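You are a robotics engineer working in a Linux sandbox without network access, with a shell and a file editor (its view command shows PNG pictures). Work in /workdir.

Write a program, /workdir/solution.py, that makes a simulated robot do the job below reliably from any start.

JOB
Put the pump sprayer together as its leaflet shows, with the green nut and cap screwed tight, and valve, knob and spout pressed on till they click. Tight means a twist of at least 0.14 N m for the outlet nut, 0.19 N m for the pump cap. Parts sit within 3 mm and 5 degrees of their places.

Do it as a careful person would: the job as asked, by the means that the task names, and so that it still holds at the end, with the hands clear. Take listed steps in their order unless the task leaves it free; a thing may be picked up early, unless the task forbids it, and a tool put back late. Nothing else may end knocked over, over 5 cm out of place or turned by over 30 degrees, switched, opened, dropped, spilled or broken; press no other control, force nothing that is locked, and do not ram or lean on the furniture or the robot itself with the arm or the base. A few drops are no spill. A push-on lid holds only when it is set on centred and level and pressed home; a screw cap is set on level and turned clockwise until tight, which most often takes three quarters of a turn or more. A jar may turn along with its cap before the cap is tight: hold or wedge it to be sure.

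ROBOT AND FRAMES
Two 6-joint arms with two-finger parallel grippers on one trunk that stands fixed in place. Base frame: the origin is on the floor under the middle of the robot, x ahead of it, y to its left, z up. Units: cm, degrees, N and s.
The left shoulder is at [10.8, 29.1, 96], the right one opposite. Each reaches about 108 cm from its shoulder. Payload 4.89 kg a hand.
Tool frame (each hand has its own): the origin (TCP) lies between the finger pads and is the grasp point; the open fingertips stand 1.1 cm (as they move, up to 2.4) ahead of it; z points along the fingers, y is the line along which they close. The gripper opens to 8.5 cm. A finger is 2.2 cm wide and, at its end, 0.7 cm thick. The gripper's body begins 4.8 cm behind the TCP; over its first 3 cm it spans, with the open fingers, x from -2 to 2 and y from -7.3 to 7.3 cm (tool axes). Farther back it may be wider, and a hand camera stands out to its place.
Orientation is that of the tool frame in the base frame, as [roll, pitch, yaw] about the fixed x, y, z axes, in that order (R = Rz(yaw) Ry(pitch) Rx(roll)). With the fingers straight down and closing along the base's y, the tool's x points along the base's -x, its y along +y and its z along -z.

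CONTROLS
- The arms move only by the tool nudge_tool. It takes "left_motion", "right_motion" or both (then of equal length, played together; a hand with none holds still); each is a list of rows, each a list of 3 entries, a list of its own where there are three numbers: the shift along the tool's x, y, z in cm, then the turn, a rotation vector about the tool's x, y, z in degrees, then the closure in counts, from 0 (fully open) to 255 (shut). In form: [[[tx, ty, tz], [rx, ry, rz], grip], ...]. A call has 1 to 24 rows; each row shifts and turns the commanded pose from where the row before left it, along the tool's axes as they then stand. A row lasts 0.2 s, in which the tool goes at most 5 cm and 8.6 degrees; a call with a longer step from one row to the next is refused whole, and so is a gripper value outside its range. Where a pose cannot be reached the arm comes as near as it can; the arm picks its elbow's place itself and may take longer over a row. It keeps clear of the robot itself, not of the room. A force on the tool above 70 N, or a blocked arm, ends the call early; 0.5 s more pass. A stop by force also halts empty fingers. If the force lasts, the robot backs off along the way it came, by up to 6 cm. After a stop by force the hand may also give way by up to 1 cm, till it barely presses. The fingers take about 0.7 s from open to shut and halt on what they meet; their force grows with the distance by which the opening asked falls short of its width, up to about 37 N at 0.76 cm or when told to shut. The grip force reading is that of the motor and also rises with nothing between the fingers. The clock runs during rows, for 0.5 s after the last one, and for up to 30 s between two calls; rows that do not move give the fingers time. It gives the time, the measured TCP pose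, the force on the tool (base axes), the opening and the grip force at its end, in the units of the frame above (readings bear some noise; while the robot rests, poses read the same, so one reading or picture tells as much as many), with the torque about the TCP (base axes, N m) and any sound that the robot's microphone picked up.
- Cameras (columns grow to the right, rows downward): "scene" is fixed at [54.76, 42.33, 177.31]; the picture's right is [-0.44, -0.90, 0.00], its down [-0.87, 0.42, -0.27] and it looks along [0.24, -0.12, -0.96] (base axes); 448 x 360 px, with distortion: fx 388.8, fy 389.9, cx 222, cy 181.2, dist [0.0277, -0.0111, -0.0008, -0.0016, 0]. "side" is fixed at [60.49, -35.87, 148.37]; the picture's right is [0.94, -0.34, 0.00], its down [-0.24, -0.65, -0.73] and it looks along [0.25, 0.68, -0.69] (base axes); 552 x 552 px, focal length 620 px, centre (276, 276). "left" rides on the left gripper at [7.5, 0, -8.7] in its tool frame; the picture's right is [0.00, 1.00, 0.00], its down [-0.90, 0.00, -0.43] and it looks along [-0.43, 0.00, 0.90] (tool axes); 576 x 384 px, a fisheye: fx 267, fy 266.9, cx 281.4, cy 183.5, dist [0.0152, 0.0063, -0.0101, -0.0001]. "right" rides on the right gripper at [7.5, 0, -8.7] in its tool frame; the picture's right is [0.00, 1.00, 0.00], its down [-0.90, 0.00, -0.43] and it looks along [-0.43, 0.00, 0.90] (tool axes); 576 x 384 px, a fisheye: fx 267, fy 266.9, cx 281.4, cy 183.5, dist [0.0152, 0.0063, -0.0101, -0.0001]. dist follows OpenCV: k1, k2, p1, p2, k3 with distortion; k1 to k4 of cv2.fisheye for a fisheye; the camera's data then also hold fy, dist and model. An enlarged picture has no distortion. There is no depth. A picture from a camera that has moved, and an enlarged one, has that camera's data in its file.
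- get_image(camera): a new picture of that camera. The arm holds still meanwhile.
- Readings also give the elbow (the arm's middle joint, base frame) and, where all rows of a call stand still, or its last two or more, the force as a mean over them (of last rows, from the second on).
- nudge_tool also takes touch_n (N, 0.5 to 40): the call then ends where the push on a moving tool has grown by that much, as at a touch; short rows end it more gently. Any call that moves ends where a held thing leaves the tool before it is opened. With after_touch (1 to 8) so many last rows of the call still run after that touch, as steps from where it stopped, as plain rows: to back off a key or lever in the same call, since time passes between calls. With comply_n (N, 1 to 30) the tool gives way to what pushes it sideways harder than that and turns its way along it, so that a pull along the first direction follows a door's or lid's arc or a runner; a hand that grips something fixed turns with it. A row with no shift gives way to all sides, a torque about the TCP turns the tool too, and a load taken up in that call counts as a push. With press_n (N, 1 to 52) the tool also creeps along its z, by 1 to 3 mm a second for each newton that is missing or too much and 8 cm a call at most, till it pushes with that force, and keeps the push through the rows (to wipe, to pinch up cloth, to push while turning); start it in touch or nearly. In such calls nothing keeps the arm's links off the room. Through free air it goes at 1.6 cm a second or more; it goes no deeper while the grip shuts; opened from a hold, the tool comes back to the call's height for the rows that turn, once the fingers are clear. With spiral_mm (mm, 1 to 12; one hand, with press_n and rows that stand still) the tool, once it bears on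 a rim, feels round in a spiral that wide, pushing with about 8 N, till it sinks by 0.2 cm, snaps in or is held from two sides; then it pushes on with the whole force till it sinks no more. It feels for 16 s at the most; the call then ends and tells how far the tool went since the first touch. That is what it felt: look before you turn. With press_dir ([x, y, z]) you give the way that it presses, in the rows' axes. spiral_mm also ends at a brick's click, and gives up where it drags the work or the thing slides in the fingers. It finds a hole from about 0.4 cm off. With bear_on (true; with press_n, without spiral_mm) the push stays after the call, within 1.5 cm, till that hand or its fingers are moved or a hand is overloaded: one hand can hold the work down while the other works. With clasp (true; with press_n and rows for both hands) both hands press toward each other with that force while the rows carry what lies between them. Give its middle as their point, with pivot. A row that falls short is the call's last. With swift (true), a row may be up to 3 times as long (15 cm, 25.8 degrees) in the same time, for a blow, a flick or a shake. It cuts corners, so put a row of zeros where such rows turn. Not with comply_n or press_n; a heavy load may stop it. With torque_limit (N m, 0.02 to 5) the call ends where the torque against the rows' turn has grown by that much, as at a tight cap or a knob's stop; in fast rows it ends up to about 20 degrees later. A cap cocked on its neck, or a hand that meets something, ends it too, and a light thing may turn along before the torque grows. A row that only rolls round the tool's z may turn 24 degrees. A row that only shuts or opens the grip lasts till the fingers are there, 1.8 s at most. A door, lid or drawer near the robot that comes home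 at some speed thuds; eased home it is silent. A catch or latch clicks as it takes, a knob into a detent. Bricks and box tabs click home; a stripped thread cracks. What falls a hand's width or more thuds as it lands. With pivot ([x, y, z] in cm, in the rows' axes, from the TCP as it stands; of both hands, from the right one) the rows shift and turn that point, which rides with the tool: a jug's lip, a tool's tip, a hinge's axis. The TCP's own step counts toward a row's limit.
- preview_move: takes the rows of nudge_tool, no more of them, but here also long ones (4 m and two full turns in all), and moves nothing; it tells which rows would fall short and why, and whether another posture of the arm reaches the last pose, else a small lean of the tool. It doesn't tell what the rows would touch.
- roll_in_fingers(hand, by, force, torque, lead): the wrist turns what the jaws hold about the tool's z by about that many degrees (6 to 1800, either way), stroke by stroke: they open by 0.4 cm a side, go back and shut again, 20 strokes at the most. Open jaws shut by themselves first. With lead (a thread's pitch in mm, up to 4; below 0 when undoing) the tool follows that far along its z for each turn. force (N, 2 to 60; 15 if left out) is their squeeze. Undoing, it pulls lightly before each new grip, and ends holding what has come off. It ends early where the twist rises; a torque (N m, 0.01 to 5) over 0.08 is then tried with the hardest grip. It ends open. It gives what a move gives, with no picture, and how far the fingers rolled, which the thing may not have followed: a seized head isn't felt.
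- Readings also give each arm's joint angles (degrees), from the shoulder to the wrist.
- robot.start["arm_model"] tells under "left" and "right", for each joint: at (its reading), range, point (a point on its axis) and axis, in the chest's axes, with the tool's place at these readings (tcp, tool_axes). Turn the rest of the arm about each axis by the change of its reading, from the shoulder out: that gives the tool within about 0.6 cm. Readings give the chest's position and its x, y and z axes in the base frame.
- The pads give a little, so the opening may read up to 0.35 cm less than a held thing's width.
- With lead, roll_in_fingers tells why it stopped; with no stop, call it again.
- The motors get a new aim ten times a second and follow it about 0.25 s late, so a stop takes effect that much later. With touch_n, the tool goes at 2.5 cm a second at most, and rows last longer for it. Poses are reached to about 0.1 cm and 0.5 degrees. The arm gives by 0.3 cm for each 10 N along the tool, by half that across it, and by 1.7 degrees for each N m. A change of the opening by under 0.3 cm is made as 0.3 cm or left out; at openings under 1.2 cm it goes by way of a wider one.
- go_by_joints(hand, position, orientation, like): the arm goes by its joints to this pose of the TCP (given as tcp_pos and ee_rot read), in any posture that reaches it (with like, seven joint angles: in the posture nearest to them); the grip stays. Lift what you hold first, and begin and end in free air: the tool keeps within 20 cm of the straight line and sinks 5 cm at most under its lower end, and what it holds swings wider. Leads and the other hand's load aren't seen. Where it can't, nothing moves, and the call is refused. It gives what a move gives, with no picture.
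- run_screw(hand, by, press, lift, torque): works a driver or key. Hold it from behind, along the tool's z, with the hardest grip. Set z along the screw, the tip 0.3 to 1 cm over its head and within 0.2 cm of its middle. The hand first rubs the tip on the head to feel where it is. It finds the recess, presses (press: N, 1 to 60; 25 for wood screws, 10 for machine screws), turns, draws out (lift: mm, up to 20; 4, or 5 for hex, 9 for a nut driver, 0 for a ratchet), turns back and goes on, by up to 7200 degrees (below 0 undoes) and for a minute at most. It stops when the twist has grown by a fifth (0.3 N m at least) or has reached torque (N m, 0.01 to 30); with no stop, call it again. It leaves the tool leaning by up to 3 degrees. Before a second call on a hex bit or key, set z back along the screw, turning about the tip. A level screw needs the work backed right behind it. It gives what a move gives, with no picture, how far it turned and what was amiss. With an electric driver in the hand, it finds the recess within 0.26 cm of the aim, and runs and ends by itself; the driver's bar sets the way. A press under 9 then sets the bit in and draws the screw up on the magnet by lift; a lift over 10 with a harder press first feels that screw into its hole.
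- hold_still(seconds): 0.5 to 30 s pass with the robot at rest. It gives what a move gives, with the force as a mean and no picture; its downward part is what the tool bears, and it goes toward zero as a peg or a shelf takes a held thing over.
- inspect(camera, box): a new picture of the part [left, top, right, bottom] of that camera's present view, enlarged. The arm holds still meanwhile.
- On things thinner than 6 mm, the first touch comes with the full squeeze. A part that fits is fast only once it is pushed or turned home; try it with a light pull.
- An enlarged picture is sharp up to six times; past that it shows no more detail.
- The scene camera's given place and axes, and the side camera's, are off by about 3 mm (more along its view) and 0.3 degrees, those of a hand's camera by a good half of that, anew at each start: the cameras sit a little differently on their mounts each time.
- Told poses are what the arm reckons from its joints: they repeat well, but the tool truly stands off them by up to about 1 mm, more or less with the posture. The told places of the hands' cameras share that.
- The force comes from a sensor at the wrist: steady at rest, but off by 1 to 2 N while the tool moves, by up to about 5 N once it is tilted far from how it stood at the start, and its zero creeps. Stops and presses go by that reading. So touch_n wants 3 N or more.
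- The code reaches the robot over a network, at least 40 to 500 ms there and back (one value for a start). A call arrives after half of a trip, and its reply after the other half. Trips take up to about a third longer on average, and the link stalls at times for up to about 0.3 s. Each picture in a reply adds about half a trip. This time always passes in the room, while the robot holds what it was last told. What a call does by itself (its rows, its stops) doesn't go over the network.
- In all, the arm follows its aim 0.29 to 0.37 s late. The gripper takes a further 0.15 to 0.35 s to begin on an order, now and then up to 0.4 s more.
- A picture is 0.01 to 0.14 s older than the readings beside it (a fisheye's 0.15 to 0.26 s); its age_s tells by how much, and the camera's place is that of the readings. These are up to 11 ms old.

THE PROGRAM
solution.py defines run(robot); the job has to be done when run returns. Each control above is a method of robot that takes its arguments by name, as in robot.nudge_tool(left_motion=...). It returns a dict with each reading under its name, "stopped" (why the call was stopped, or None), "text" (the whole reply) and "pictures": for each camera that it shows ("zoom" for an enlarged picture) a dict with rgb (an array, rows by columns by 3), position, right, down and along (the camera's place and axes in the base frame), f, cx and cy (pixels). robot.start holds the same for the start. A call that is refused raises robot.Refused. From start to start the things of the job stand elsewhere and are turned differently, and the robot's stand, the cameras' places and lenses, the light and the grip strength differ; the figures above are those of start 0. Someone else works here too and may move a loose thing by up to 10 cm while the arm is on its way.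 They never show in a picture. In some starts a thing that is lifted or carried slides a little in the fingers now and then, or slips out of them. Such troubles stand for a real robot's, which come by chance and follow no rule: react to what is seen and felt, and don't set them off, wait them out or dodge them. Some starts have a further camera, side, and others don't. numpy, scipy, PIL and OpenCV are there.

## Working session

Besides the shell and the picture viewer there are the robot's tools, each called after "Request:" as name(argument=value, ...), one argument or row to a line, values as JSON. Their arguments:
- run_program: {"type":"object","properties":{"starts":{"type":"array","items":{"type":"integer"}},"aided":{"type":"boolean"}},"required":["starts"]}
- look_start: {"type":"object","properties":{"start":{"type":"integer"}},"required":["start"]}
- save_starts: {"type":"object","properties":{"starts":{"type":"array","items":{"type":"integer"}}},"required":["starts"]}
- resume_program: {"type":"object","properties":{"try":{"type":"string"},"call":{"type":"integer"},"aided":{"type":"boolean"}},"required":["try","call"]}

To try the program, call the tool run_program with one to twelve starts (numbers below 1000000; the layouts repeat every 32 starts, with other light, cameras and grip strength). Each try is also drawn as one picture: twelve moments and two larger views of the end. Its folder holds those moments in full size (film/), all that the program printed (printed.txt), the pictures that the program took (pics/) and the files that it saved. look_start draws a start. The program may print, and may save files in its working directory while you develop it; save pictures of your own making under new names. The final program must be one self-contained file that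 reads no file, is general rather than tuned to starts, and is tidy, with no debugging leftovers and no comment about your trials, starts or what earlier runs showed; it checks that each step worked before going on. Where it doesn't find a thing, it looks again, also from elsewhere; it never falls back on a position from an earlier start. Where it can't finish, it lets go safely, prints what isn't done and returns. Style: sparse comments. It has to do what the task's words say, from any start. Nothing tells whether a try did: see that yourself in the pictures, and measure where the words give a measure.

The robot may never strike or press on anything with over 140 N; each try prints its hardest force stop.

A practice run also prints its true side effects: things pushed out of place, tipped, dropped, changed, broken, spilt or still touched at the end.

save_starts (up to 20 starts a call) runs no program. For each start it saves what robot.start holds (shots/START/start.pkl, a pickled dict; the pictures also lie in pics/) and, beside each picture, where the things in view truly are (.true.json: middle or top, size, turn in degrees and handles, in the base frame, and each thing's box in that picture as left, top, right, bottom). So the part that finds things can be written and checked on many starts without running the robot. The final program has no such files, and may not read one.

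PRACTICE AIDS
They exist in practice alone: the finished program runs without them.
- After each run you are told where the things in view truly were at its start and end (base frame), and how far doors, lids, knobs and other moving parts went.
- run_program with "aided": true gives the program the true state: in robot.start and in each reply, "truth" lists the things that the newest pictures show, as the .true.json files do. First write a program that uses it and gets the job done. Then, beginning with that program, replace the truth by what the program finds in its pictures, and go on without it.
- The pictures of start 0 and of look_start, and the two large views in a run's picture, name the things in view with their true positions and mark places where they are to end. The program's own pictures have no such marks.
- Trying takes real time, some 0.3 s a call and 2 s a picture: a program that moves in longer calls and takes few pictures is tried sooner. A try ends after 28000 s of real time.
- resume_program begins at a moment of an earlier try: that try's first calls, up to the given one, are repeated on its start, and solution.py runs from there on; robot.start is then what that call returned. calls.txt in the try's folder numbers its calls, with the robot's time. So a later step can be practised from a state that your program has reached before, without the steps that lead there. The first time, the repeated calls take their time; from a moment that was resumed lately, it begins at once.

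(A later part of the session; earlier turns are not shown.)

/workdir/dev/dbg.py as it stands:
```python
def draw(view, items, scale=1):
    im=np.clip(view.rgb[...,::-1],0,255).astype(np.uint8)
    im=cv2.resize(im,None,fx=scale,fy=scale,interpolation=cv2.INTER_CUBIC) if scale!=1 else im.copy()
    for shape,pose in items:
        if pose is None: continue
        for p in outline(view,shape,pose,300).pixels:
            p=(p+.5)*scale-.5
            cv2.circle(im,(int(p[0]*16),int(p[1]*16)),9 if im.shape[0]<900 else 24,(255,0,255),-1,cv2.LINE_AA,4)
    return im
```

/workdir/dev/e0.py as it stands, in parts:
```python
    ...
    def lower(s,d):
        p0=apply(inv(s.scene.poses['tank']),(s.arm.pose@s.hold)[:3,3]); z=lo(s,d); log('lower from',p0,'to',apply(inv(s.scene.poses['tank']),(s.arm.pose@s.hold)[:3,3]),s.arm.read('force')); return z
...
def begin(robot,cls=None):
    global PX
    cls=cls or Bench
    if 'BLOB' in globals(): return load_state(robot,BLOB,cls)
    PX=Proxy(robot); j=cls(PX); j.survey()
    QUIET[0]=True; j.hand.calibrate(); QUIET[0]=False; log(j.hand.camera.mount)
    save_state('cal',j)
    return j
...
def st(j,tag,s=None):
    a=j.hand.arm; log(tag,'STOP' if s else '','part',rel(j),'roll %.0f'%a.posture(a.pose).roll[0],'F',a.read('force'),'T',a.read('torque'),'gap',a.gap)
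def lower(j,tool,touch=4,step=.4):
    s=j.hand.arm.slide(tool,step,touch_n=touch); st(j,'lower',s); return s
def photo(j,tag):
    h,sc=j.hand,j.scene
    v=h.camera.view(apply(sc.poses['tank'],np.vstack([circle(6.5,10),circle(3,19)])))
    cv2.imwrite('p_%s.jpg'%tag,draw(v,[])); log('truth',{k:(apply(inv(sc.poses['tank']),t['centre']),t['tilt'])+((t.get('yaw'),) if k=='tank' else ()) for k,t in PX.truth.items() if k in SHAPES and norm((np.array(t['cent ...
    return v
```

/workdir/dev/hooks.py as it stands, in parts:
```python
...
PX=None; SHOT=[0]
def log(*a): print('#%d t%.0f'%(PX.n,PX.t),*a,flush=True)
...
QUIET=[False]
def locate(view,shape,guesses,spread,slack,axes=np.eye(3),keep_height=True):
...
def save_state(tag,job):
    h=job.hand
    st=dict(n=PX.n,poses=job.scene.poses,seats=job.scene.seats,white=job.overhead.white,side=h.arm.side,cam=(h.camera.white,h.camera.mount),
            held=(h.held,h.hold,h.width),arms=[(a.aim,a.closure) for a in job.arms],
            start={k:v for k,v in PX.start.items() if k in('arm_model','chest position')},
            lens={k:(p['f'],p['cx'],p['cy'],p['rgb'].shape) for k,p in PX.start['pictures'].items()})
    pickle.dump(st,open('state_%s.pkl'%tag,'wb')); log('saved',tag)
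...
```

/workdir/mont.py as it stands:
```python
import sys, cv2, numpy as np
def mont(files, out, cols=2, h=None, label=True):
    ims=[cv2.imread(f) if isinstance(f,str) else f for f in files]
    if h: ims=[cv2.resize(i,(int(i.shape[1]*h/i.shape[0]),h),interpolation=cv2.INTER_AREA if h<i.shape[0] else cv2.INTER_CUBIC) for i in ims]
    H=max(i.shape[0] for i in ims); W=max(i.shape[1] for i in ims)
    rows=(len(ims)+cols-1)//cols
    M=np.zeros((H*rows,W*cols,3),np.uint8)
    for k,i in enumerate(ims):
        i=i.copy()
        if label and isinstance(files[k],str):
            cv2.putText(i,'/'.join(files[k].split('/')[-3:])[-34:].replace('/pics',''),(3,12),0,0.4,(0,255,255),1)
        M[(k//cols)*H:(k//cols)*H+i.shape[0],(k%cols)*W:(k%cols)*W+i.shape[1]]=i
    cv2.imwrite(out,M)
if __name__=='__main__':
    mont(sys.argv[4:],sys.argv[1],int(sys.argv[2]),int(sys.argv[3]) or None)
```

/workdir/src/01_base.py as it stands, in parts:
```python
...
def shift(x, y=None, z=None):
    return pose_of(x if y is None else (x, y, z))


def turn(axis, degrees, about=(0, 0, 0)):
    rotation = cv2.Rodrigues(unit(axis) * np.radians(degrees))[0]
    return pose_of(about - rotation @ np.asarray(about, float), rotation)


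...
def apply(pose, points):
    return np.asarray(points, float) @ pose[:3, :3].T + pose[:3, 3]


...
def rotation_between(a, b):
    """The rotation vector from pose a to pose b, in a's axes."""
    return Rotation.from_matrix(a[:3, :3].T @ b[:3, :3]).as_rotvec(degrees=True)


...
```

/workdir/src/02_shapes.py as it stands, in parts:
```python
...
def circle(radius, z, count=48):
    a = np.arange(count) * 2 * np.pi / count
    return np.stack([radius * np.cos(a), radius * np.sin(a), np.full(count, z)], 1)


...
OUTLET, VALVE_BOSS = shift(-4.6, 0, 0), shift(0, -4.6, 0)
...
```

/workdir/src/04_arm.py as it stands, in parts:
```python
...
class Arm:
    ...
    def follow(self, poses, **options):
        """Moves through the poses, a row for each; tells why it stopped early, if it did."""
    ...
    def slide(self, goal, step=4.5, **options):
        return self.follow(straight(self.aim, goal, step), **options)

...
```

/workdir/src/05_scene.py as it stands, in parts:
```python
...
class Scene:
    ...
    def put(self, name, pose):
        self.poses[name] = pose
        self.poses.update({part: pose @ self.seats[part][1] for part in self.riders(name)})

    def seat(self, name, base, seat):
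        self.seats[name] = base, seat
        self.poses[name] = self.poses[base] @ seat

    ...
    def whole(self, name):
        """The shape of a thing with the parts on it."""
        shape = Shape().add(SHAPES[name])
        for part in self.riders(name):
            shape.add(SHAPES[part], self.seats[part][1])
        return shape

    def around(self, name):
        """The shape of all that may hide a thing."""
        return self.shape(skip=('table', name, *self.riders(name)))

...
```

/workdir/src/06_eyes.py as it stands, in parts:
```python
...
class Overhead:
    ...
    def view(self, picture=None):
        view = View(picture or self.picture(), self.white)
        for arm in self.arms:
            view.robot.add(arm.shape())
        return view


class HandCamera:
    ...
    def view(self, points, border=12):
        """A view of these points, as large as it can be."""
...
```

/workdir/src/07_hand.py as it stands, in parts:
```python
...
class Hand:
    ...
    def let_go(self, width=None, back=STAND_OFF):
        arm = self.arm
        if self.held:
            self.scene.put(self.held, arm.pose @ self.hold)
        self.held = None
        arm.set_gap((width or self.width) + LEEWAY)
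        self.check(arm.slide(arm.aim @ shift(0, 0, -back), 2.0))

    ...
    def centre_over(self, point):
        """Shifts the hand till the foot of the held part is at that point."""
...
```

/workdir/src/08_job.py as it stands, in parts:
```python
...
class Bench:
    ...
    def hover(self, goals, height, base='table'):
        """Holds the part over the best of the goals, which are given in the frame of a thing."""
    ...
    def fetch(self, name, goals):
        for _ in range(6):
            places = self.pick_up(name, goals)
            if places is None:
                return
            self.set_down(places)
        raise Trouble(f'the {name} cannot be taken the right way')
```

```bash
cd /workdir; cat src/08_job.py src/09_steps.py; cat dev/hooks.py dev/e0.py dev/e1.py
```

```text
# ---------------------------------------------------------------- fetching

STEEP, TIPPING, SIDEWAYS = (0, 15, 30, 45), (45, 35, 55), (90, 75, 105, 60, 120, 45, 135)
MOUNTING_GRIPS = {
    'tube': [Grip(1.7, 11.3, 0.6, STEEP)],
    'nut': [Grip(2.46, 3.2, 0.7, (0,))],
    'valve': [Grip(2.5, 1.2, 0.7, (0,))],
    'ring': [Grip(0.9, 0.6, 0.27, (0,), aside=2.33)],
    'barrel': [Grip(4.08, 9.5, 0.7, STEEP)],
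    'plunger': [Grip(1.2, 12.3, 0.8, STEEP)],
    'cap': [Grip(5.18, 2.6, 0.6, (0,))],
    'knob': [Grip(4.18, 2.15, 0.9, (0,))],
    'spout': [Grip(2.08, 2.6, 0.9, (0,), (0, 180))],
}
TURNING_GRIPS = {
    'tube': [Grip(1.7, 11.3, 0.6, SIDEWAYS)],
    'nut': [Grip(2.9, 1.5, 1.0, (*STEEP, *TIPPING, *SIDEWAYS))],
    'valve': [Grip(2.5, 1.2, 0.9, (*STEEP, *TIPPING, *SIDEWAYS))],
    'ring': [Grip(0.9, 0.6, 0.4, (0,), aside=2.33), Grip(0.8, 1.7, 1.1, (15, 30, 45, 55), aside=2.4)],
    'barrel': [Grip(3.04, 6.0, 1.0, (45, 55, *SIDEWAYS)), Grip(4.08, 9.5, 0.7, STEEP)],
    'plunger': [Grip(1.2, 7.0, 0.6, SIDEWAYS)],
    'cap': [Grip(5.18, 1.7, 0.9, (*STEEP, *TIPPING, *SIDEWAYS))],
    'knob': [Grip(4.18, 2.15, 0.9, (*STEEP, *TIPPING, *SIDEWAYS))],
    'spout': [Grip(2.08, 0.67, -0.54, (45,), (90, 270)), Grip(2.08, 1.2, 0.8, SIDEWAYS[:3], (90, 270))],
}
THINGS = ('tank', 'block', 'rest', 'cap', 'knob', 'ring', 'nut', 'valve', 'barrel', 'spout')
FACES = {'tank': circle(6.3, 10.4), 'rest': circle(3.3, 0)}
SURE = 0.52


class Bench:
    """Finds the things on the table, and fetches the parts."""

    def __init__(self, robot):
        self.robot, self.scene = robot, Scene()
        self.arms = [Arm(robot, side) for side in ('left', 'right')]
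        self.overhead = Overhead(robot, self.arms)
        self.hand = None

    def survey(self):
        scene = self.scene
        for swing in (0, 25, -15):
            for arm in self.arms:
                arm.follow(arm.glide(arm.aim, arm.tuck(swing)))
            picture = self.overhead.picture()
            if not scene.poses:
                if not scene.find_table(self.overhead.view(picture)):
                    continue
                self.overhead.white = scene.white(self.overhead.view(picture))
            view = self.overhead.view(picture)
            for name in THINGS:
                if name not in scene.poses:
                    fit = scene.search(view, name)
                    if fit.score > SURE:
                        scene.put(name, fit.pose)
                        for part in HOLES if name == 'block' else ():
                            scene.seat(part, name, HOLES[part])
            if all(name in scene.poses for name in THINGS):
                break
        if 'tank' not in scene.poses:
            raise Trouble('the tank is not to be seen')
        arm = min(self.arms, key=lambda arm: norm(arm.base - scene.middle('tank')))
        self.hand = Hand(self.robot, arm, scene)

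    def look_around(self, last):
        """Views from here, from over a thing's last place, from above, and of each part of the table."""
        hand = self.hand
        spots = sorted(self.scene.table_points(19, 14), key=lambda spot: norm(spot - last))
        yield hand.camera.view(last + circle(14, 0))
        for spot in (last, None, *spots):
            try:
                if spot is None:
                    hand.travel(hand.arm.tuck())
                    yield self.overhead.view()
                else:
                    hand.travel(hand.viewpoint(spot, 20))
                    yield hand.camera.view(spot + circle(16, 0))
            except Trouble:
                continue

    def find(self, name, last=None):
        """Looks for a thing that isn't where it was, from one place after another."""
        scene = self.scene
        if last is None:
            last = scene.middle(name if name in scene.poses else 'table')
        base = scene.seats.get(name, [None])[0]
        if name in PARTS and not base:
            scene.forget(name)
        for view in self.look_around(last * [1, 1, 0] + TABLE_Z * Z):
            if base:
                fit = scene.search(view, base)
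                if fit.score > SURE:
                    scene.put(base, fit.pose)
                    if self.sight(name, view):
                        return
            fit = scene.search(view, name, any_way=True)
            if fit.score > SURE:
                scene.forget(name)
                scene.put(name, fit.pose)
                return
        raise Lost(f'the {name} is not to be found')

    def sight(self, name, view=None):
        """Measures a thing's pose from where the hand is; tells whether it was there."""
        scene = self.scene
        view = view or self.hand.view_of(name, grow=1.5)
        view.things = scene.around(name)
        guesses = [turn(Z, yaw, scene.middle(name)) @ scene.poses[name] for yaw in (0, -5, 5, -12, 12)]
        slack = (1, 1, 0.05, 0.5, 0.5, 10) if name in PARTS else (1, 1, 0.01, 0.01, 0.01, 5)
        fit = locate(view, scene.whole(name), guesses, 2.0, slack)
        if fit.score > SURE:
            scene.put(name, fit.pose)
        return fit.score > SURE

    def free_spots(self, name):
        scene = self.scene
        spots = scene.table_points(3, 9)
        free = scene.shape(skip=('table', name)).gap(spots + Z) - SHAPES[name].extent
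        cost = (np.abs(norm((spots - self.hand.arm.base)[:, :2], axis=1) - 66) / 15
                + norm(spots - scene.middle(name), axis=1) / 40 + 4 * ramp(free, 9, 0) ** 2)
        chosen = []
        for i in np.argsort(cost):
            if free[i] > 2 and all(norm(spots[i] - spot) > 5 for spot in chosen):
                chosen.append(spots[i])
        return [spot * [1, 1, 0] + 0.3 * Z for spot in chosen[:6]]

    def places(self, name, lying):
        """Places where a part can stand, or lie, so that it is easy to take from there."""
        if lying:
            rolls = LYING[name][1]
            poses = [resting(name, turn(Z, yaw) @ turn(Y, 90) @ turn(Z, roll))
                     for yaw in range(0, 360, 30) for roll in rolls]
            grip, slants = TURNING_GRIPS[name][0], (45, -45)
            if name in HOLES:
                grip = MOUNTING_GRIPS[name][0]
        elif name == 'spout':
            return self.scene.poses['rest'] @ shift(0, 0, 1.85) @ spins()
        else:
            poses, grip, slants = [resting(name, HOME)], MOUNTING_GRIPS[name][0], (0,)
        places = np.array([shift(spot) @ pose for spot in self.free_spots(name) for pose in poses])
        cost = np.array([min(self.hand.pick_costs(name, place, grip, slant)[1].min() for slant in slants)
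                         for place in places])
        return places[np.isfinite(cost) & (cost <= cost.min() + 0.6)]

    def choose(self, name, goals):
        """A plan to take a part to its goals, or else a plan with places to set it down first."""
        hand, rise = self.hand, self.rise(name)
        if len(goals):
            plan = hand.plan(name, MOUNTING_GRIPS[name], goals, rise)
            if plan is not NO_PLAN:
                return plan, None
        for lying in [False] * (name not in HOLES) + [True] * (name in LYING):
            places = self.places(name, lying)
            plan = hand.plan(name, TURNING_GRIPS[name], places, rise)
            if plan is not NO_PLAN:
                return plan, places
        return NO_PLAN, None

    def rise(self, name):
        """How far a part has to be lifted to come free."""
        stands = angle(self.scene.poses[name][:3, 2], Z) < 20
        return 7.5 if stands and name in HOLES else 2.5

    def pick_up(self, name, goals):
        """Takes a part; gives the places where it has to be set down first, if any."""
        hand, seen = self.hand, False
        for _ in range(8):
            if name not in self.scene.poses:
                self.find(name)
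            plan, places = self.choose(name, goals)
            if plan is NO_PLAN:
                raise Crowded(f'the {name} cannot be reached')
            ready = plan.tool @ shift(0, 0, -STAND_OFF)
            if seen and near(ready, hand.arm.aim, 2, 8):
                hand.take(name, plan, self.rise(name))
                return places
            hand.arm.set_gap(plan.width + LEEWAY)
            hand.travel(ready)
            seen = self.sight(name)
            if not seen:
                self.find(name)
        raise Trouble(f'the {name} cannot be made out')

    def hover(self, goals, height, base='table'):
        """Holds the part over the best of the goals, which are given in the frame of a thing."""
        hand, scene, name = self.hand, self.scene, self.hand.held
        for _ in range(5):
            cost, tool = hand.best_tool(name, scene.poses[base] @ goals, hand.hold, hand.width, height)
            if not np.isfinite(cost):
                raise Trouble(f'there is no room to put the {name} there')
            goal = inv(scene.poses[base]) @ tool @ hand.hold
            hand.travel(shift(0, 0, height) @ tool)
            points = apply(hand.arm.pose @ hand.hold, SHAPES[name].corners)
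            if base in FACES:
                points = np.vstack([points, apply(scene.poses[base], FACES[base])])
            view = hand.camera.view(points)
            hand.see_hold(view)
            if base in FACES and not self.sight(base, view):
                self.find(base)
                continue
            goal = scene.poses[base] @ goal
            if near(goal @ inv(hand.hold), tool, 2.5, 5):
                hand.check(hand.arm.slide(shift(0, 0, height) @ goal @ inv(hand.hold)))
                return goal[:3, 3]
        raise Trouble(f'the {name} cannot be lined up')

    def insert(self, goals, mouth, base):
        """Lowers the held part past a mouth at that height over its goal, and tries around on a rim."""
        hand, scene = self.hand, self.scene
        top = scene.highest([base, *scene.riders(base)]) - apply(scene.poses[base], goals[0][:3, 3])[2]
        for attempt in range(8):
            goal = self.hover(goals, (mouth if attempt else top) + 1.5, base)
            aside = 0.17 * level(137 * attempt) * (attempt > 1)
            hand.centre_over(goal + aside + (mouth + 0.4) * Z)
            if hand.lower(mouth + 0.9) < goal[2] + min(0.6 * mouth, 0.4):
                return
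            hand.check(hand.arm.slide(shift(0, 0, 0.3) @ hand.arm.aim))
            left = (hand.arm.pose @ hand.hold)[2, 3] - goal[2]
            if left < mouth - 1:
                hand.centre_over(goal + left * Z)
                if hand.lower(left + 0.5) < goal[2] + 0.4:
                    return
            hand.check(hand.arm.slide(shift(0, 0, goal[2] + mouth + 1.5 - (hand.arm.pose @ hand.hold)[2, 3])
                                      @ hand.arm.aim, 1.5))
        raise Trouble(f'the {hand.held} does not go in')

    def set_down(self, places):
        hand, scene, name = self.hand, self.scene, self.hand.held
        if name == 'spout' and places[0][2, 2] > 0.9:
            self.insert(inv(scene.poses['rest']) @ places, 0.55, 'rest')
            hand.let_go()
            yaw = heading((inv(scene.poses['rest']) @ scene.poses[name])[:3, 0])
            scene.seat(name, 'rest', standing(0, 0, yaw, 1.0))
        else:
            self.hover(inv(scene.poses['table']) @ places, 2.0)
            hand.lower(2.8)
            hand.let_go()

    def fetch(self, name, goals):
        for _ in range(6):
            places = self.pick_up(name, goals)
            if places is None:
                return
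            self.set_down(places)
        raise Trouble(f'the {name} cannot be taken the right way')


# ---------------------------------------------------------------- the steps

# Heights over the tank's foot of a part's foot: where it meets what takes it, where the
# hand lets it go, and where it ends.
Place = namedtuple('Place', 'axis mouth loose home')
PLACES = {
    'tube': Place(OUTLET, 12.0, 1.9, 1.2),
    'nut': Place(OUTLET, 13.0, 11.4, 10.72),
    'valve': Place(VALVE_BOSS, 12.0, 11.0, 10.8),
    'ring': Place(HOME, 13.0, 12.85, 10.4),
    'barrel': Place(HOME, 13.0, 4.8, 4.0),
    'plunger': Place(HOME, 13.9, 5.2, 4.8),
    'cap': Place(HOME, 18.5, 12.1, 11.35),
    'knob': Place(HOME, 18.5, 17.5, 17.0),
    'spout': Place(OUTLET @ turn(Z, 180), 14.7, 13.5, 13.3),
}
Thread = namedtuple('Thread', 'pitch tight push')
THREADS = {'nut': Thread(0.32, 0.14, 27), 'cap': Thread(0.35, 0.19, 22)}


class Job(Bench):

    def stroke(self, name, tips):
        """The start and the length of the longest free stroke round a part, fingertips at that height."""
        hand, width = self.hand, MOUNTING_GRIPS[name][0].width
        point = apply(self.scene.poses['tank'] @ PLACES[name].axis, (0, 0, tips + fingertip(width)))
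        tools = np.array([hand.arm.rolled(frame(point, -Z, X), roll) for roll in range(-150, 151, 5)])
        shut, opened = (hand.room(tools, gap, (name,)) > 0 for gap in (width, width + 0.7))
        effort = hand.effort(tools)
        strokes = [(j - i - effort[i], i, j) for i, j in itertools.combinations(np.flatnonzero(opened), 2)
                   if shut[i:j].all()]
        if not strokes:
            raise Trouble(f'there is no room to turn the {name}')
        _, i, j = max(strokes)
        return tools[i], 5 * (j - i)

    def wind(self, degrees, step, press, **options):
        """Turns the held part clockwise under a push; gives how far it went and why it stopped."""
        arm = self.hand.arm
        start, roll = arm.aim, arm.posture(arm.pose).roll[0]
        count = int(np.ceil(abs(degrees) / step))
        stopped = arm.follow([start @ turn(Z, degrees * (i + 1) / count) for i in range(count)],
                             press_n=press, **options)
        return arm.posture(arm.pose).roll[0] - roll, stopped

# ======== dev hooks
import pickle, base64, os
np.set_printoptions(precision=2,suppress=True,linewidth=170)
class Proxy:
    def __init__(s,rb,n=0): s.rb=rb; s.n=n; s.start=rb.start; s.Refused=rb.Refused; s.truth={}; s.t=0; s.verbose=False
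    def __getattr__(s,k):
        f=getattr(s.rb,k)
        def g(**kw):
            r=f(**kw); s.n+=1; s.t=r.get('t',s.t)
            for t in r.get('truth',[]) or []: s.truth[t['name'].split()[-1]]=t
            extra=[l for l in r.get('text','').split('\n') if l.split(':')[0] not in r and not l.startswith(('left_','right_','chest'))] if k not in('inspect','get_image') else []
            if r.get('stopped') or extra or r.get('heard'): print('   #%d t%.0f %s: %s %s %s'%(s.n,s.t,k,(r.get('stopped') or '').split('; the commanded')[0].replace('the force on the tool changed by as much as was asked','touch').replace('stopped in ',''),r.get('heard') or '',' '.join(extra)[:260]))
            return r
        return g
PX=None; SHOT=[0]
def log(*a): print('#%d t%.0f'%(PX.n,PX.t),*a,flush=True)
def draw(view, items, scale=1):
    im=np.clip(view.rgb[...,::-1],0,255).astype(np.uint8).copy()
    for shape,pose in items:
        if pose is None: continue
        for p in outline(view,shape,pose,160).pixels:
            cv2.circle(im,(int(p[0]*16),int(p[1]*16)),9,(255,0,255),-1,cv2.LINE_AA,4)
    return im
def flat(s): return dict(s.__dict__,members=[(flat(m),a) for m,a in s.members])
_locate=locate
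QUIET=[False]
def locate(view,shape,guesses,spread,slack,axes=np.eye(3),keep_height=True):
    f=_locate(view,shape,guesses,spread,slack,axes,keep_height)
    if view.size[0]<700 and not QUIET[0]:
        name=next((k for k,v in SHAPES.items() if v is shape or shape.members and v is shape.members[0][0]),'work')
        SHOT[0]+=1; tag='v%03d_%02d_%s'%(PX.n,SHOT[0]%100,name)
        cv2.imwrite(tag+'.jpg',draw(view,[(shape,f.pose)]))
        view.cache={}
        pickle.dump((dict(view.__dict__,rgb=view.rgb.astype(np.float16),robot=flat(view.robot),things=flat(view.things)),name,flat(shape),guesses,spread,slack,axes,keep_height,f.pose),open(tag+'.pkl','wb'))
        if f.pose is not None:
            g=guesses[len(guesses)//2] if len(guesses)>10 else guesses[0]
            log('  fit',tag,'%.2f'%f.score,'d',(apply(f.pose,shape.middle)-apply(g,shape.middle))@axes,'r',g[:3,:3]@rotation_between(g,f.pose)@axes)
        else: log('  fit',tag,'none')
    return f
def save_state(tag,job):
    h=job.hand
    st=dict(n=PX.n,poses=job.scene.poses,seats=job.scene.seats,white=job.overhead.white,side=h.arm.side,cam=(h.camera.white,h.camera.mount),
            held=(h.held,h.hold,h.width),arms=[(a.aim,a.closure) for a in job.arms],
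            start={k:v for k,v in PX.start.items() if k in('arm_model','chest position')},
            lens={k:(p['f'],p['cx'],p['cy'],p['rgb'].shape) for k,p in PX.start['pictures'].items()})
    pickle.dump(st,open('state_%s.pkl'%tag,'wb')); log('saved',tag)
def load_state(robot,blob,cls):
    global PX
    st=pickle.loads(base64.b64decode(blob))
    PX=Proxy(robot,st['n']); s=dict(robot.start); s.update(st['start'])
    if 'left_tcp_pos' not in s: s.update(robot.hold_still(seconds=0.5)); PX.n+=1
    s['pictures']={k:dict(f=f,cx=cx,cy=cy,rgb=np.zeros(sh,np.uint8)) for k,(f,cx,cy,sh) in st['lens'].items()}
    PX.start=s; job=cls(PX)
    for a,(aim,c) in zip(job.arms,st['arms']): a.aim,a.closure=aim,c
    job.scene.poses=st['poses']; job.scene.seats=st.get('seats') or {k:('tank',v) for k,v in st['mounted'].items()}
    job.overhead=Overhead(PX,job.arms); job.overhead.white=st['white']
    job.hand=h=Hand(PX,job.arms[st['side']=='right'],job.scene); h.camera.white,h.camera.mount=st['cam']; h.held,h.hold,h.width=st['held']
    return job

def wrap_logs():
    ch=Bench.choose
    def choose(s,name,goals):
        t=time.process_time(); p,pl=ch(s,name,goals)
        log('plan',name,round(p.cost,2),'mount' if pl is None else 'up' if pl[0][2,2]>.9 else 'lie',*(() if p is NO_PLAN else ('tilt',round(angle(p.tool[:3,2],-Z)),'roll',round(s.hand.arm.posture(p.tool).roll[0]))),'cpu %.1f'%(time.process_time()-t)); return p,pl
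    Bench.choose=choose
    tk=Hand.take
    def take(s,name,plan,rise=2.0):
        tk(s,name,plan,rise); log('took',name,s.arm.gap,plan.width,s.arm.read('grip_force'),s.arm.read('force'))
    Hand.take=take
    fi=Bench.find
    def find(s,name,*a): log('FIND',name); fi(s,name,*a); log('found',s.scene.middle(name),s.scene.poses[name][:3,2])
    Bench.find=find
    lo=Hand.lower
    def lower(s,d):
        p0=apply(inv(s.scene.poses['tank']),(s.arm.pose@s.hold)[:3,3]); z=lo(s,d); log('lower from',p0,'to',apply(inv(s.scene.poses['tank']),(s.arm.pose@s.hold)[:3,3]),s.arm.read('force')); return z
    Hand.lower=lower
wrap_logs()
def begin(robot,cls=None):
    global PX
    cls=cls or Bench
    if 'BLOB' in globals(): return load_state(robot,BLOB,cls)
    PX=Proxy(robot); j=cls(PX); j.survey()
    QUIET[0]=True; j.hand.calibrate(); QUIET[0]=False; log(j.hand.camera.mount)
    save_state('cal',j)
    return j
def rel(j): 
    h=j.hand; return apply(inv(j.scene.poses['tank']),(h.arm.pose@h.hold)[:3,3])
def st(j,tag,s=None):
    a=j.hand.arm; log(tag,'STOP' if s else '','part',rel(j),'roll %.0f'%a.posture(a.pose).roll[0],'F',a.read('force'),'T',a.read('torque'),'gap',a.gap)
def lower(j,tool,touch=4,step=.4):
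    s=j.hand.arm.slide(tool,step,touch_n=touch); st(j,'lower',s); return s
def photo(j,tag):
    h,sc=j.hand,j.scene
    v=h.camera.view(apply(sc.poses['tank'],np.vstack([circle(6.5,10),circle(3,19)])))
    cv2.imwrite('p_%s.jpg'%tag,draw(v,[])); log('truth',{k:(apply(inv(sc.poses['tank']),t['centre']),t['tilt'])+((t.get('yaw'),) if k=='tank' else ()) for k,t in PX.truth.items() if k in SHAPES and norm((np.array(t['centre'])-sc.poses['tank'][:3,3])[:2])<6.5})
    return v

def run(robot):
    j=begin(robot,Job); h,sc=j.hand,j.scene; a=h.arm
    total=597
    def go(deg,step,press,**kw):
        nonlocal total
        d,s=j.wind(deg,step,press,**kw); total+=d
        print('%.0f z%.2f F%s T%.2f %s'%(total,a.pose[2,3]-72-fingertip(5.18),a.read('force').round(),a.read('torque')[2],'STOP' if s else ''),end=' | ')
        return s
    def regrip(tips):
        a.slide(a.pose); a.set_gap(5.9); a.slide(shift(0,0,2)@a.aim); h.held=None; sc.seat('cap','tank',shift(0,0,11.45))
        j.sight('tank',h.camera.view(apply(sc.poses['tank'],circle(6.3,10.4))))
        t,span=j.stroke('cap',tips); print('span',span)
        h.travel(shift(0,0,2)@t); print(a.slide(t,.45,touch_n=5)); a.set_gap(0); print(a.gap,a.read('torque')); return span
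    span=regrip(13.7)
    for k in range(int(span//32)):
        if go(32,8,15,torque_limit=.12-a.read('torque')[2]): break
    print([j.stroke('cap',z)[1] for z in (13.5,13.2,12.9,12.7)])
    for press in (15,20,25):
        span=regrip(13.0)
        for k in range(int(span//5)): go(5,1,press)
    a.slide(a.pose); a.set_gap(5.8); a.slide(shift(0,0,7)@a.aim)
    photo(j,'cap'); save_state('cap',j)
```

```bash
cd /workdir; ls runs; cat dev/state.py dev/lib.py build.sh; ls runs/026_start8 | head -30; ls shots
```

```text
001_start0
003_start8
004_start8
005_start8
006_start8
007_start0
007_start1
007_start2
007_start3
007_start4
007_start5
007_start6
007_start7
008_start10
008_start11
008_start12
008_start13
008_start14
008_start15
008_start8
008_start9
009_start14
009_start8
010_start8
011_start8
012_start8
013_start8
014_start8
015_start8
016_start8
017_start8
018_start8
019_start8
020_start8
021_start8
022_start8
023_start8
024_start8
025_start8
026_start8
# usage: state.py runs/xxx tag  -> tmp/state.py with the blob
import sys,base64,pickle
b=open(f'{sys.argv[1]}/state_{sys.argv[2]}.pkl','rb').read()
open('/workdir/tmp/state.py','w').write('\nBLOB=%r\n'%base64.b64encode(b)); print('resume at call',pickle.loads(b)['n'])
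import glob,sys,pickle,json
sys.path[:0]=['/workdir','/workdir/dev']
for f in sorted(glob.glob('/workdir/src/*.py'))+['/workdir/dev/dbg.py']: exec(compile(open(f).read(),f,'exec'))
from mont import mont
from util import load
np.set_printoptions(precision=3,suppress=True,linewidth=160)
def offline(path):
    global BLOB
    import base64
    st=pickle.load(open(path,'rb'))
    class RB: pass
    rb=RB(); rb.start=dict(st['start'],pictures={k:dict(f=f,cx=cx,cy=cy,rgb=np.zeros(sh,np.uint8)) for k,(f,cx,cy,sh) in st['lens'].items()})
    for s,(aim,c) in zip(('left','right'),st['arms']):
        rb.start.update({s+'_tcp_pos':aim[:3,3],s+'_ee_rot':Rotation.from_matrix(aim[:3,:3]).as_euler('xyz',degrees=True),s+'_finger_gap':8.5*(1-c/255)})
    sc=Scene(); sc.poses=st['poses']; sc.seats=st.get('seats') or {k:('tank',v) for k,v in st['mounted'].items()}
    h=Hand(rb,Arm(rb,st['side']),sc); h.held,h.hold,h.width=st['held']
    return h,sc
#!/bin/bash
# usage: build.sh [dev files...]  -> solution.py
cd /workdir; cat src/*.py "$@" > solution.py; python3 -m py_compile solution.py && wc -l solution.py
calls.txt
film
film.png
p_cap.jpg
pics
printed.txt
solution.py
state_cap.pkl
v302_01_tank.jpg
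v302_01_tank.pkl
v313_02_tank.jpg
v313_02_tank.pkl
v326_03_tank.jpg
v326_03_tank.pkl
v339_04_tank.jpg
v339_04_tank.pkl
0
1
10
11
12
13
14
15
2
3
4
5
6
7
8
9
```

View /workdir/start0/pics/000_side.png

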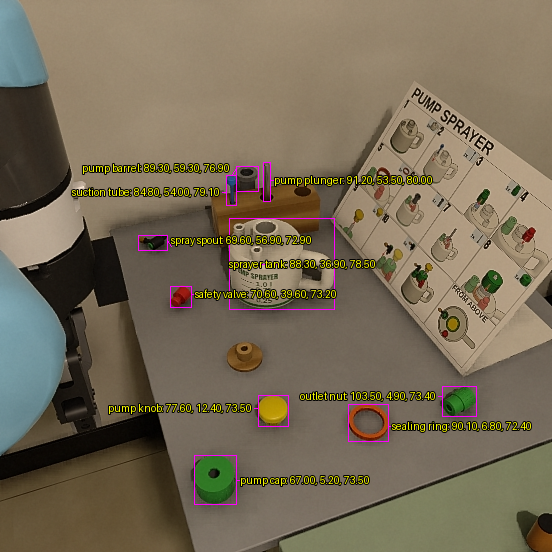

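```bash
cd /workdir; cat > dev/e1.py <<'EOF'

def run(robot):
    j=begin(robot,Job); h,sc=j.hand,j.scene; a=h.arm
    sc.seat('cap','tank',shift(0,0,11.25))
    QUIET[0]=True
    v=h.camera.view(apply(sc.poses['tank'],circle(8.3,10.4))); v.things=sc.around('tank')
    f=locate(v,sc.whole('tank'),[sc.poses['tank']@turn(Z,y) for y in range(-40,41,4)],2,(1,1,.01,.01,.01,5)); log(f.score, rotation_between(sc.poses['tank'],f.pose)); sc.put('tank',f.pose)
    QUIET[0]=False
    goals=np.array([shift(0,0,17.5)])
    j.fetch('knob',sc.poses['tank']@goals)
    goal=j.hover(goals,2.5,'tank')
    h.centre_over(goal+1.4*Z); st(j,'over')
    save_state('knobhover',j)
    h.lower(3.0); st(j,'low')
    photo(j,'knob0')
    for p in (8,14,20,26):
        a.follow([a.aim]*5,press_n=p); st(j,'press %d'%p)
    a.slide(a.pose); h.let_go()
    photo(j,'knob'); save_state('knob',j)
EOF
python3 dev/state.py runs/026_start8 cap; ./build.sh dev/hooks.py tmp/state.py dev/e0.py dev/e1.py
```

```text
resume at call 352
1666 solution.py
```

Request:
resume_program(
  try="026_start8",
  call=352,
  aided=true,
)

```text
start 8: the program ran to its end; ended at 624 s after 32 calls; force stops 0; side effects: none; picture: runs/027_start8/film.png
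truly, at the start (base frame, cm): sprayer tank middle [83.3, 43.7, 78.5], turned -21.0 degrees; suction tube middle [70.1, 58.2, 79.1], turned -79.0 degrees; sealing ring middle [79.8, 8.7, 72.4], turned -6.0 degrees; pump barrel middle [64.9, 44.3, 76.9], turned -150.0 degrees; pump plunger middle [76.4, 59.5, 80.0], turned -79.0 degrees; outlet nut middle [62.8, 11.7, 73.4], turned -7.0 degrees; safety valve middle [85.6, 26.4, 73.2], turned 175.0 degrees; pump cap middle [64.5, 29.8, 73.5], turned 96.0 degrees; pump knob middle [76.9, 16.4, 73.5], turned 87.0 degrees; spray spout middle [62.5, 19.7, 72.9], turned 50.0 degrees; parts block middle [76.2, 59.5, 75.7], turned -79.0 degrees
truly, at the end (base frame, cm): sprayer tank middle [83.2, 43.0, 78.5], turned -42.0 degrees; suction tube middle [77.5, 48.0, 79.1], turned -48.0 degrees; sealing ring middle [81.0, 45.1, 82.8], turned 3.0 degrees; pump plunger middle [81.0, 45.1, 83.6], turned -111.0 degrees; outlet nut middle [77.5, 48.1, 84.7], turned 71.0 degrees; safety valve middle [77.9, 41.6, 84.4], turned -126.0 degrees; pump cap middle [81.0, 45.0, 84.8], turned 71.0 degrees; pump knob middle [81.0, 45.1, 90.6], turned 117.0 degrees; spray spout middle [62.5, 19.7, 72.9], turned 50.0 degrees; parts block middle [76.2, 59.5, 75.7], turned -79.0 degrees; spout rest middle [72.2, 29.3, 73.2], turned -90.0 degrees; sprayer leaflet middle [112.4, 31.9, 85.3], turned -86.0 degrees
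#354 t583 0.7429526166352638 [-0.   -0.   -4.13]
#354 t583 plan knob 0.59 mount tilt 0 roll 80 cpu 0.1
#358 t590   fit v358_01_knob 0.91 d [-0.17  0.07 -0.05] r [  0.12   0.04 -13.12]
#358 t590 plan knob 0.46 mount tilt 0 roll 78 cpu 0.0
#362 t596 took knob 4.17 4.18 40.3 [ 0.7  0.1 -1.1]
#365 t601   fit v365_02_knob 0.85 d [-0.05 -0.02  0.06] r [ 0.   -0.91  0.  ]
#365 t601   fit v365_03_knob 0.86 d [-0.04 -0.01  0.06] r [-0.04 -0.82 -0.  ]
#365 t601   fit v365_04_tank 0.75 d [ 0.02 -0.03  0.  ] r [ 0.   -0.    0.15]
#372 t609 over  part [ 0.05 -0.02 18.9 ] roll 69 F [0.7 0.6 0.3] T [-0.1   0.11  0.01] gap 4.17
#372 t609 saved knobhover
   #373 t611 nudge_tool: row 6 (left hand): touch  
#373 t611 lower from [ 0.05 -0.02 18.9 ] to [ 0.06 -0.03 17.15] [0.4 0.1 2.3]
#373 t611 low  part [ 0.06 -0.03 17.15] roll 69 F [0.4 0.1 2.3] T [-0.11  0.05  0.01] gap 4.17
#375 t612 truth {'tank': (array([ 3.02, -0.16,  6.5 ]), 0, -42.0), 'tube': (array([-4.56, -0.2 ,  7.11]), 0), 'ring': (array([-0.01, -0.05, 10.8 ]), 0), 'barrel': (array([-0.09, -0.11,  8.9 ]), 0), 'plunger': (array([-0.02, -0.19, 11.6 ]), 0), 'nut': (array([-4.62, -0.12, 12.71]), 0), 'valve': (array([-0.01, -4.72, 12.4 ]), 0), 'cap': (array([ 0.06, -0.12, 12.8 ]), 0), 'knob': (array([ 0.07, -0.12, 18.7 ]), 1)}
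#376 t614 press 8  part [ 0.08 -0.02 17.12] roll 69 F [0.4 0.2 7.5] T [-0.12  0.08  0.01] gap 4.17
#377 t615 press 14  part [ 0.05  0.03 17.06] roll 69 F [ 0.4  0.2 14.6] T [-0.15  0.12  0.02] gap 4.17
   #378 t617 nudge_tool:  snap 
#378 t617 press 20  part [ 0.08 -0.03 16.98] roll 69 F [-0.4 -0.2 19.1] T [-0.2   0.23  0.02] gap 4.17
#379 t619 press 26  part [ 0.1  -0.02 16.97] roll 69 F [-0.2  0.1 24.9] T [-0.19  0.35  0.03] gap 4.17
#384 t623 truth {'tank': (array([ 3.02, -0.16,  6.5 ]), 0, -42.0), 'tube': (array([-4.56, -0.2 ,  7.11]), 0), 'ring': (array([-0.01, -0.05, 10.8 ]), 0), 'barrel': (array([-0.09, -0.11,  8.9 ]), 0), 'plunger': (array([-0.01, -0.05, 11.6 ]), 0), 'nut': (array([-4.62, -0.12, 12.71]), 0), 'valve': (array([-0.01, -4.72, 12.4 ]), 0), 'cap': (array([ 0.06, -0.12, 12.8 ]), 0), 'knob': (array([ 0.  , -0.05, 18.6 ]), 0)}
#384 t623 saved knob
```

```bash
cd /workdir; cat > dev/e1.py <<'EOF'

def run(robot):
    j=begin(robot,Job); h,sc=j.hand,j.scene; a=h.arm
    sc.seat('knob','tank',shift(0,0,17.1))
    goals=np.array([OUTLET@turn(Z,180)@shift(0,0,13.4)])
    j.fetch('spout',sc.poses['tank']@goals)
    save_state('spoutheld',j)
    goal=j.hover(goals,8,'tank')
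    photo(j,'spout0')
    save_state('spouthover',j)
EOF
python3 dev/state.py runs/027_start8 knob; ./build.sh dev/hooks.py tmp/state.py dev/e0.py dev/e1.py
```

```text
resume at call 384
1657 solution.py
```

Request:
resume_program(
  try="027_start8",
  call=384,
  aided=true,
)

```text
start 8: the program ran to its end; ended at 681 s after 40 calls; force stops 0; side effects: ps spout is still touched; picture: runs/028_start8/film.png
truly, at the start (base frame, cm): sprayer tank middle [83.3, 43.7, 78.5], turned -21.0 degrees; suction tube middle [70.1, 58.2, 79.1], turned -79.0 degrees; sealing ring middle [79.8, 8.7, 72.4], turned -6.0 degrees; pump barrel middle [64.9, 44.3, 76.9], turned -150.0 degrees; pump plunger middle [76.4, 59.5, 80.0], turned -79.0 degrees; outlet nut middle [62.8, 11.7, 73.4], turned -7.0 degrees; safety valve middle [85.6, 26.4, 73.2], turned 175.0 degrees; pump cap middle [64.5, 29.8, 73.5], turned 96.0 degrees; pump knob middle [76.9, 16.4, 73.5], turned 87.0 degrees; spray spout middle [62.5, 19.7, 72.9], turned 50.0 degrees; parts block middle [76.2, 59.5, 75.7], turned -79.0 degrees
truly, at the end (base frame, cm): sprayer tank middle [83.2, 43.0, 78.5], turned -42.0 degrees; suction tube middle [77.5, 48.0, 79.1], turned -48.0 degrees; sealing ring middle [81.0, 45.1, 82.8], turned 3.0 degrees; pump plunger middle [81.0, 45.1, 83.6], turned -111.0 degrees; outlet nut middle [77.5, 48.1, 84.7], turned 71.0 degrees; safety valve middle [77.9, 41.6, 84.4], turned -126.0 degrees; pump cap middle [81.0, 45.0, 84.8], turned 71.0 degrees; pump knob middle [81.0, 45.1, 90.6], turned 117.0 degrees; spray spout middle [76.6, 49.0, 95.5], turned -42.0 degrees; parts block middle [76.2, 59.5, 75.7], turned -79.0 degrees; spout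 rest middle [72.1, 29.2, 73.2], turned -90.0 degrees; sprayer leaflet middle [112.4, 31.9, 85.3], turned -86.0 degrees
#384 t0 plan spout 5.07 up tilt 46 roll 12 cpu 0.1
#388 t630   fit v388_01_spout 0.75 d [-0.18  0.04  0.  ] r [-0.04 -0.01 -0.58]
#388 t630 plan spout 4.39 up tilt 46 roll 12 cpu 0.1
#392 t636 took spout 2.07 2.08 42.0 [ 3.6  1.4 -1.2]
#396 t644   fit v396_02_spout 0.65 d [-0.07  0.01  0.02] r [ 1.13  0.35 -0.45]
#396 t644   fit v396_03_spout 0.62 d [-0.1   0.01 -0.03] r [ 1.16 -3.42 -0.31]
#396 t644   fit v396_04_rest 0.83 d [-0.15  0.09  0.  ] r [0.   0.   5.03]
#399 t646   fit v399_05_spout 0.64 d [-0.02 -0.03 -0.  ] r [-0.43 -3.23  0.54]
#399 t646   fit v399_06_spout 0.64 d [-0.02 -0.03 -0.  ] r [-0.43 -3.23  0.54]
#399 t646   fit v399_07_rest 0.83 d [-0.02  0.    0.  ] r [ 0.   -0.    5.53]
#402 t649   fit v402_08_spout 0.68 d [-0.03  0.04  0.03] r [ 0.56 -0.8   0.08]
#402 t649   fit v402_09_spout 0.68 d [-0.03  0.04  0.03] r [ 0.56 -0.8   0.08]
#402 t649   fit v402_10_rest 0.84 d [-0.04 -0.   -0.  ] r [-0.    0.   -5.13]
#408 t656 lower from [  3.82 -17.56   2.75] to [  3.91 -17.61   1.4 ] [0.8 0.3 3.1]
#410 t658 plan spout 3.87 mount tilt 0 roll -110 cpu 0.0
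#413 t663   fit v413_11_spout 0.67 d [ 0.08 -0.05 -0.01] r [-0.08  0.02  5.56]
#413 t663 plan spout 3.59 mount tilt 0 roll -116 cpu 0.0
#417 t670 took spout 2.07 2.08 41.6 [0.2 0.2 0.1]
#417 t670 saved spoutheld
#421 t678   fit v421_12_spout 0.71 d [ 0.07  0.04 -0.03] r [-0.63 -0.26  0.42]
#421 t678   fit v421_13_spout 0.77 d [ 0.21  0.05 -0.2 ] r [-0.61  1.72  0.64]
#421 t678   fit v421_14_tank 0.75 d [-0.02  0.04 -0.  ] r [ 0. -0.  0.]
#424 t681 truth {'tank': (array([ 3.06, -0.18,  6.5 ]), 0, -42.0), 'tube': (array([-4.52, -0.22,  7.11]), 0), 'ring': (array([ 0.03, -0.07, 10.8 ]), 0), 'plunger': (array([ 0.03, -0.07, 11.6 ]), 0), 'nut': (array([-4.58, -0.14, 12.71]), 0), 'valve': (array([ 0.03, -4.74, 12.4 ]), 0), 'cap': (array([ 0.1 , -0.14, 12.8 ]), 0), 'knob': (array([ 0.04, -0.07, 18.6 ]), 0), 'spout': (array([-5.83, -0.07, 23.51]), 0)}
#424 t681 saved spouthover
```

```bash
cd /workdir; d=runs/028_start8; python3 mont.py tmp/m.png 4 400 $d/v388_01*.jpg $d/v396_03*.jpg $d/v402_09*.jpg $d/v413_11*.jpg $d/v421_12*.jpg $d/v421_13*.jpg $d/v421_14*.jpg $d/p_spout0.jpg
```

```text
(no output)
```

View /workdir/tmp/m.png

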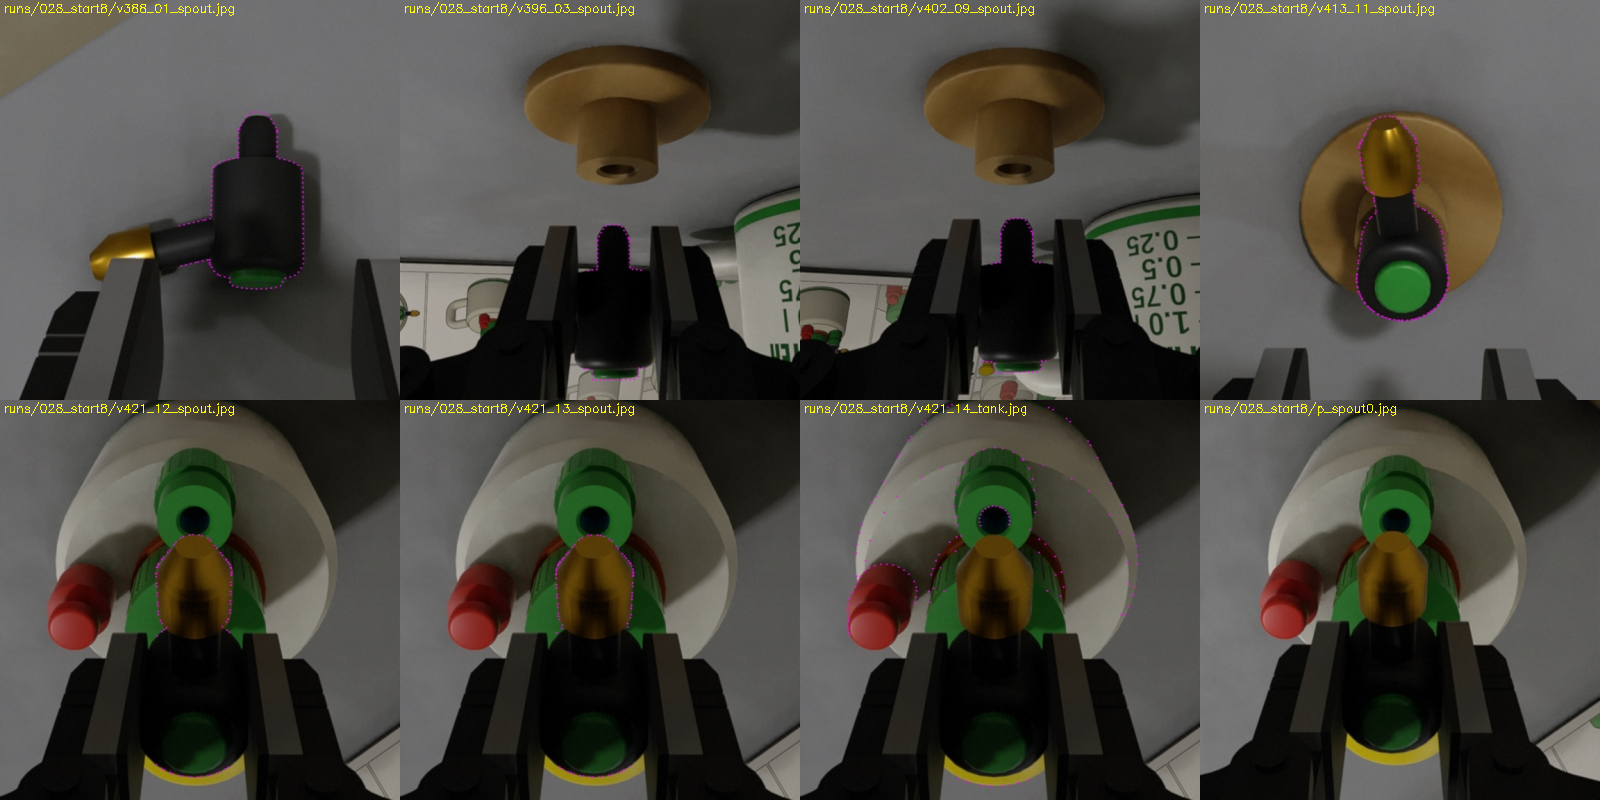

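```bash
cd /workdir; cat > dev/e1.py <<'EOF'

def run(robot):
    j=begin(robot,Job); h,sc=j.hand,j.scene; a=h.arm
    goals=np.array([OUTLET@turn(Z,180)@shift(0,0,13.4)])
    goal=j.hover(goals,2.8,'tank')
    photo(j,'spout0')
    h.centre_over(goal+1.7*Z); st(j,'over')
    h.lower(3.0); st(j,'low')
    photo(j,'spout1')
    for p in (8,14,20,26):
        a.follow([a.aim]*5,press_n=p); st(j,'press %d'%p)
    a.slide(a.pose); h.let_go()
    photo(j,'spout'); save_state('spout',j); log(PX.truth['spout'],PX.truth['tank'])
EOF
python3 dev/state.py runs/028_start8 spouthover; ./build.sh dev/hooks.py tmp/state.py dev/e0.py dev/e1.py
```

```text
resume at call 424
1660 solution.py
```

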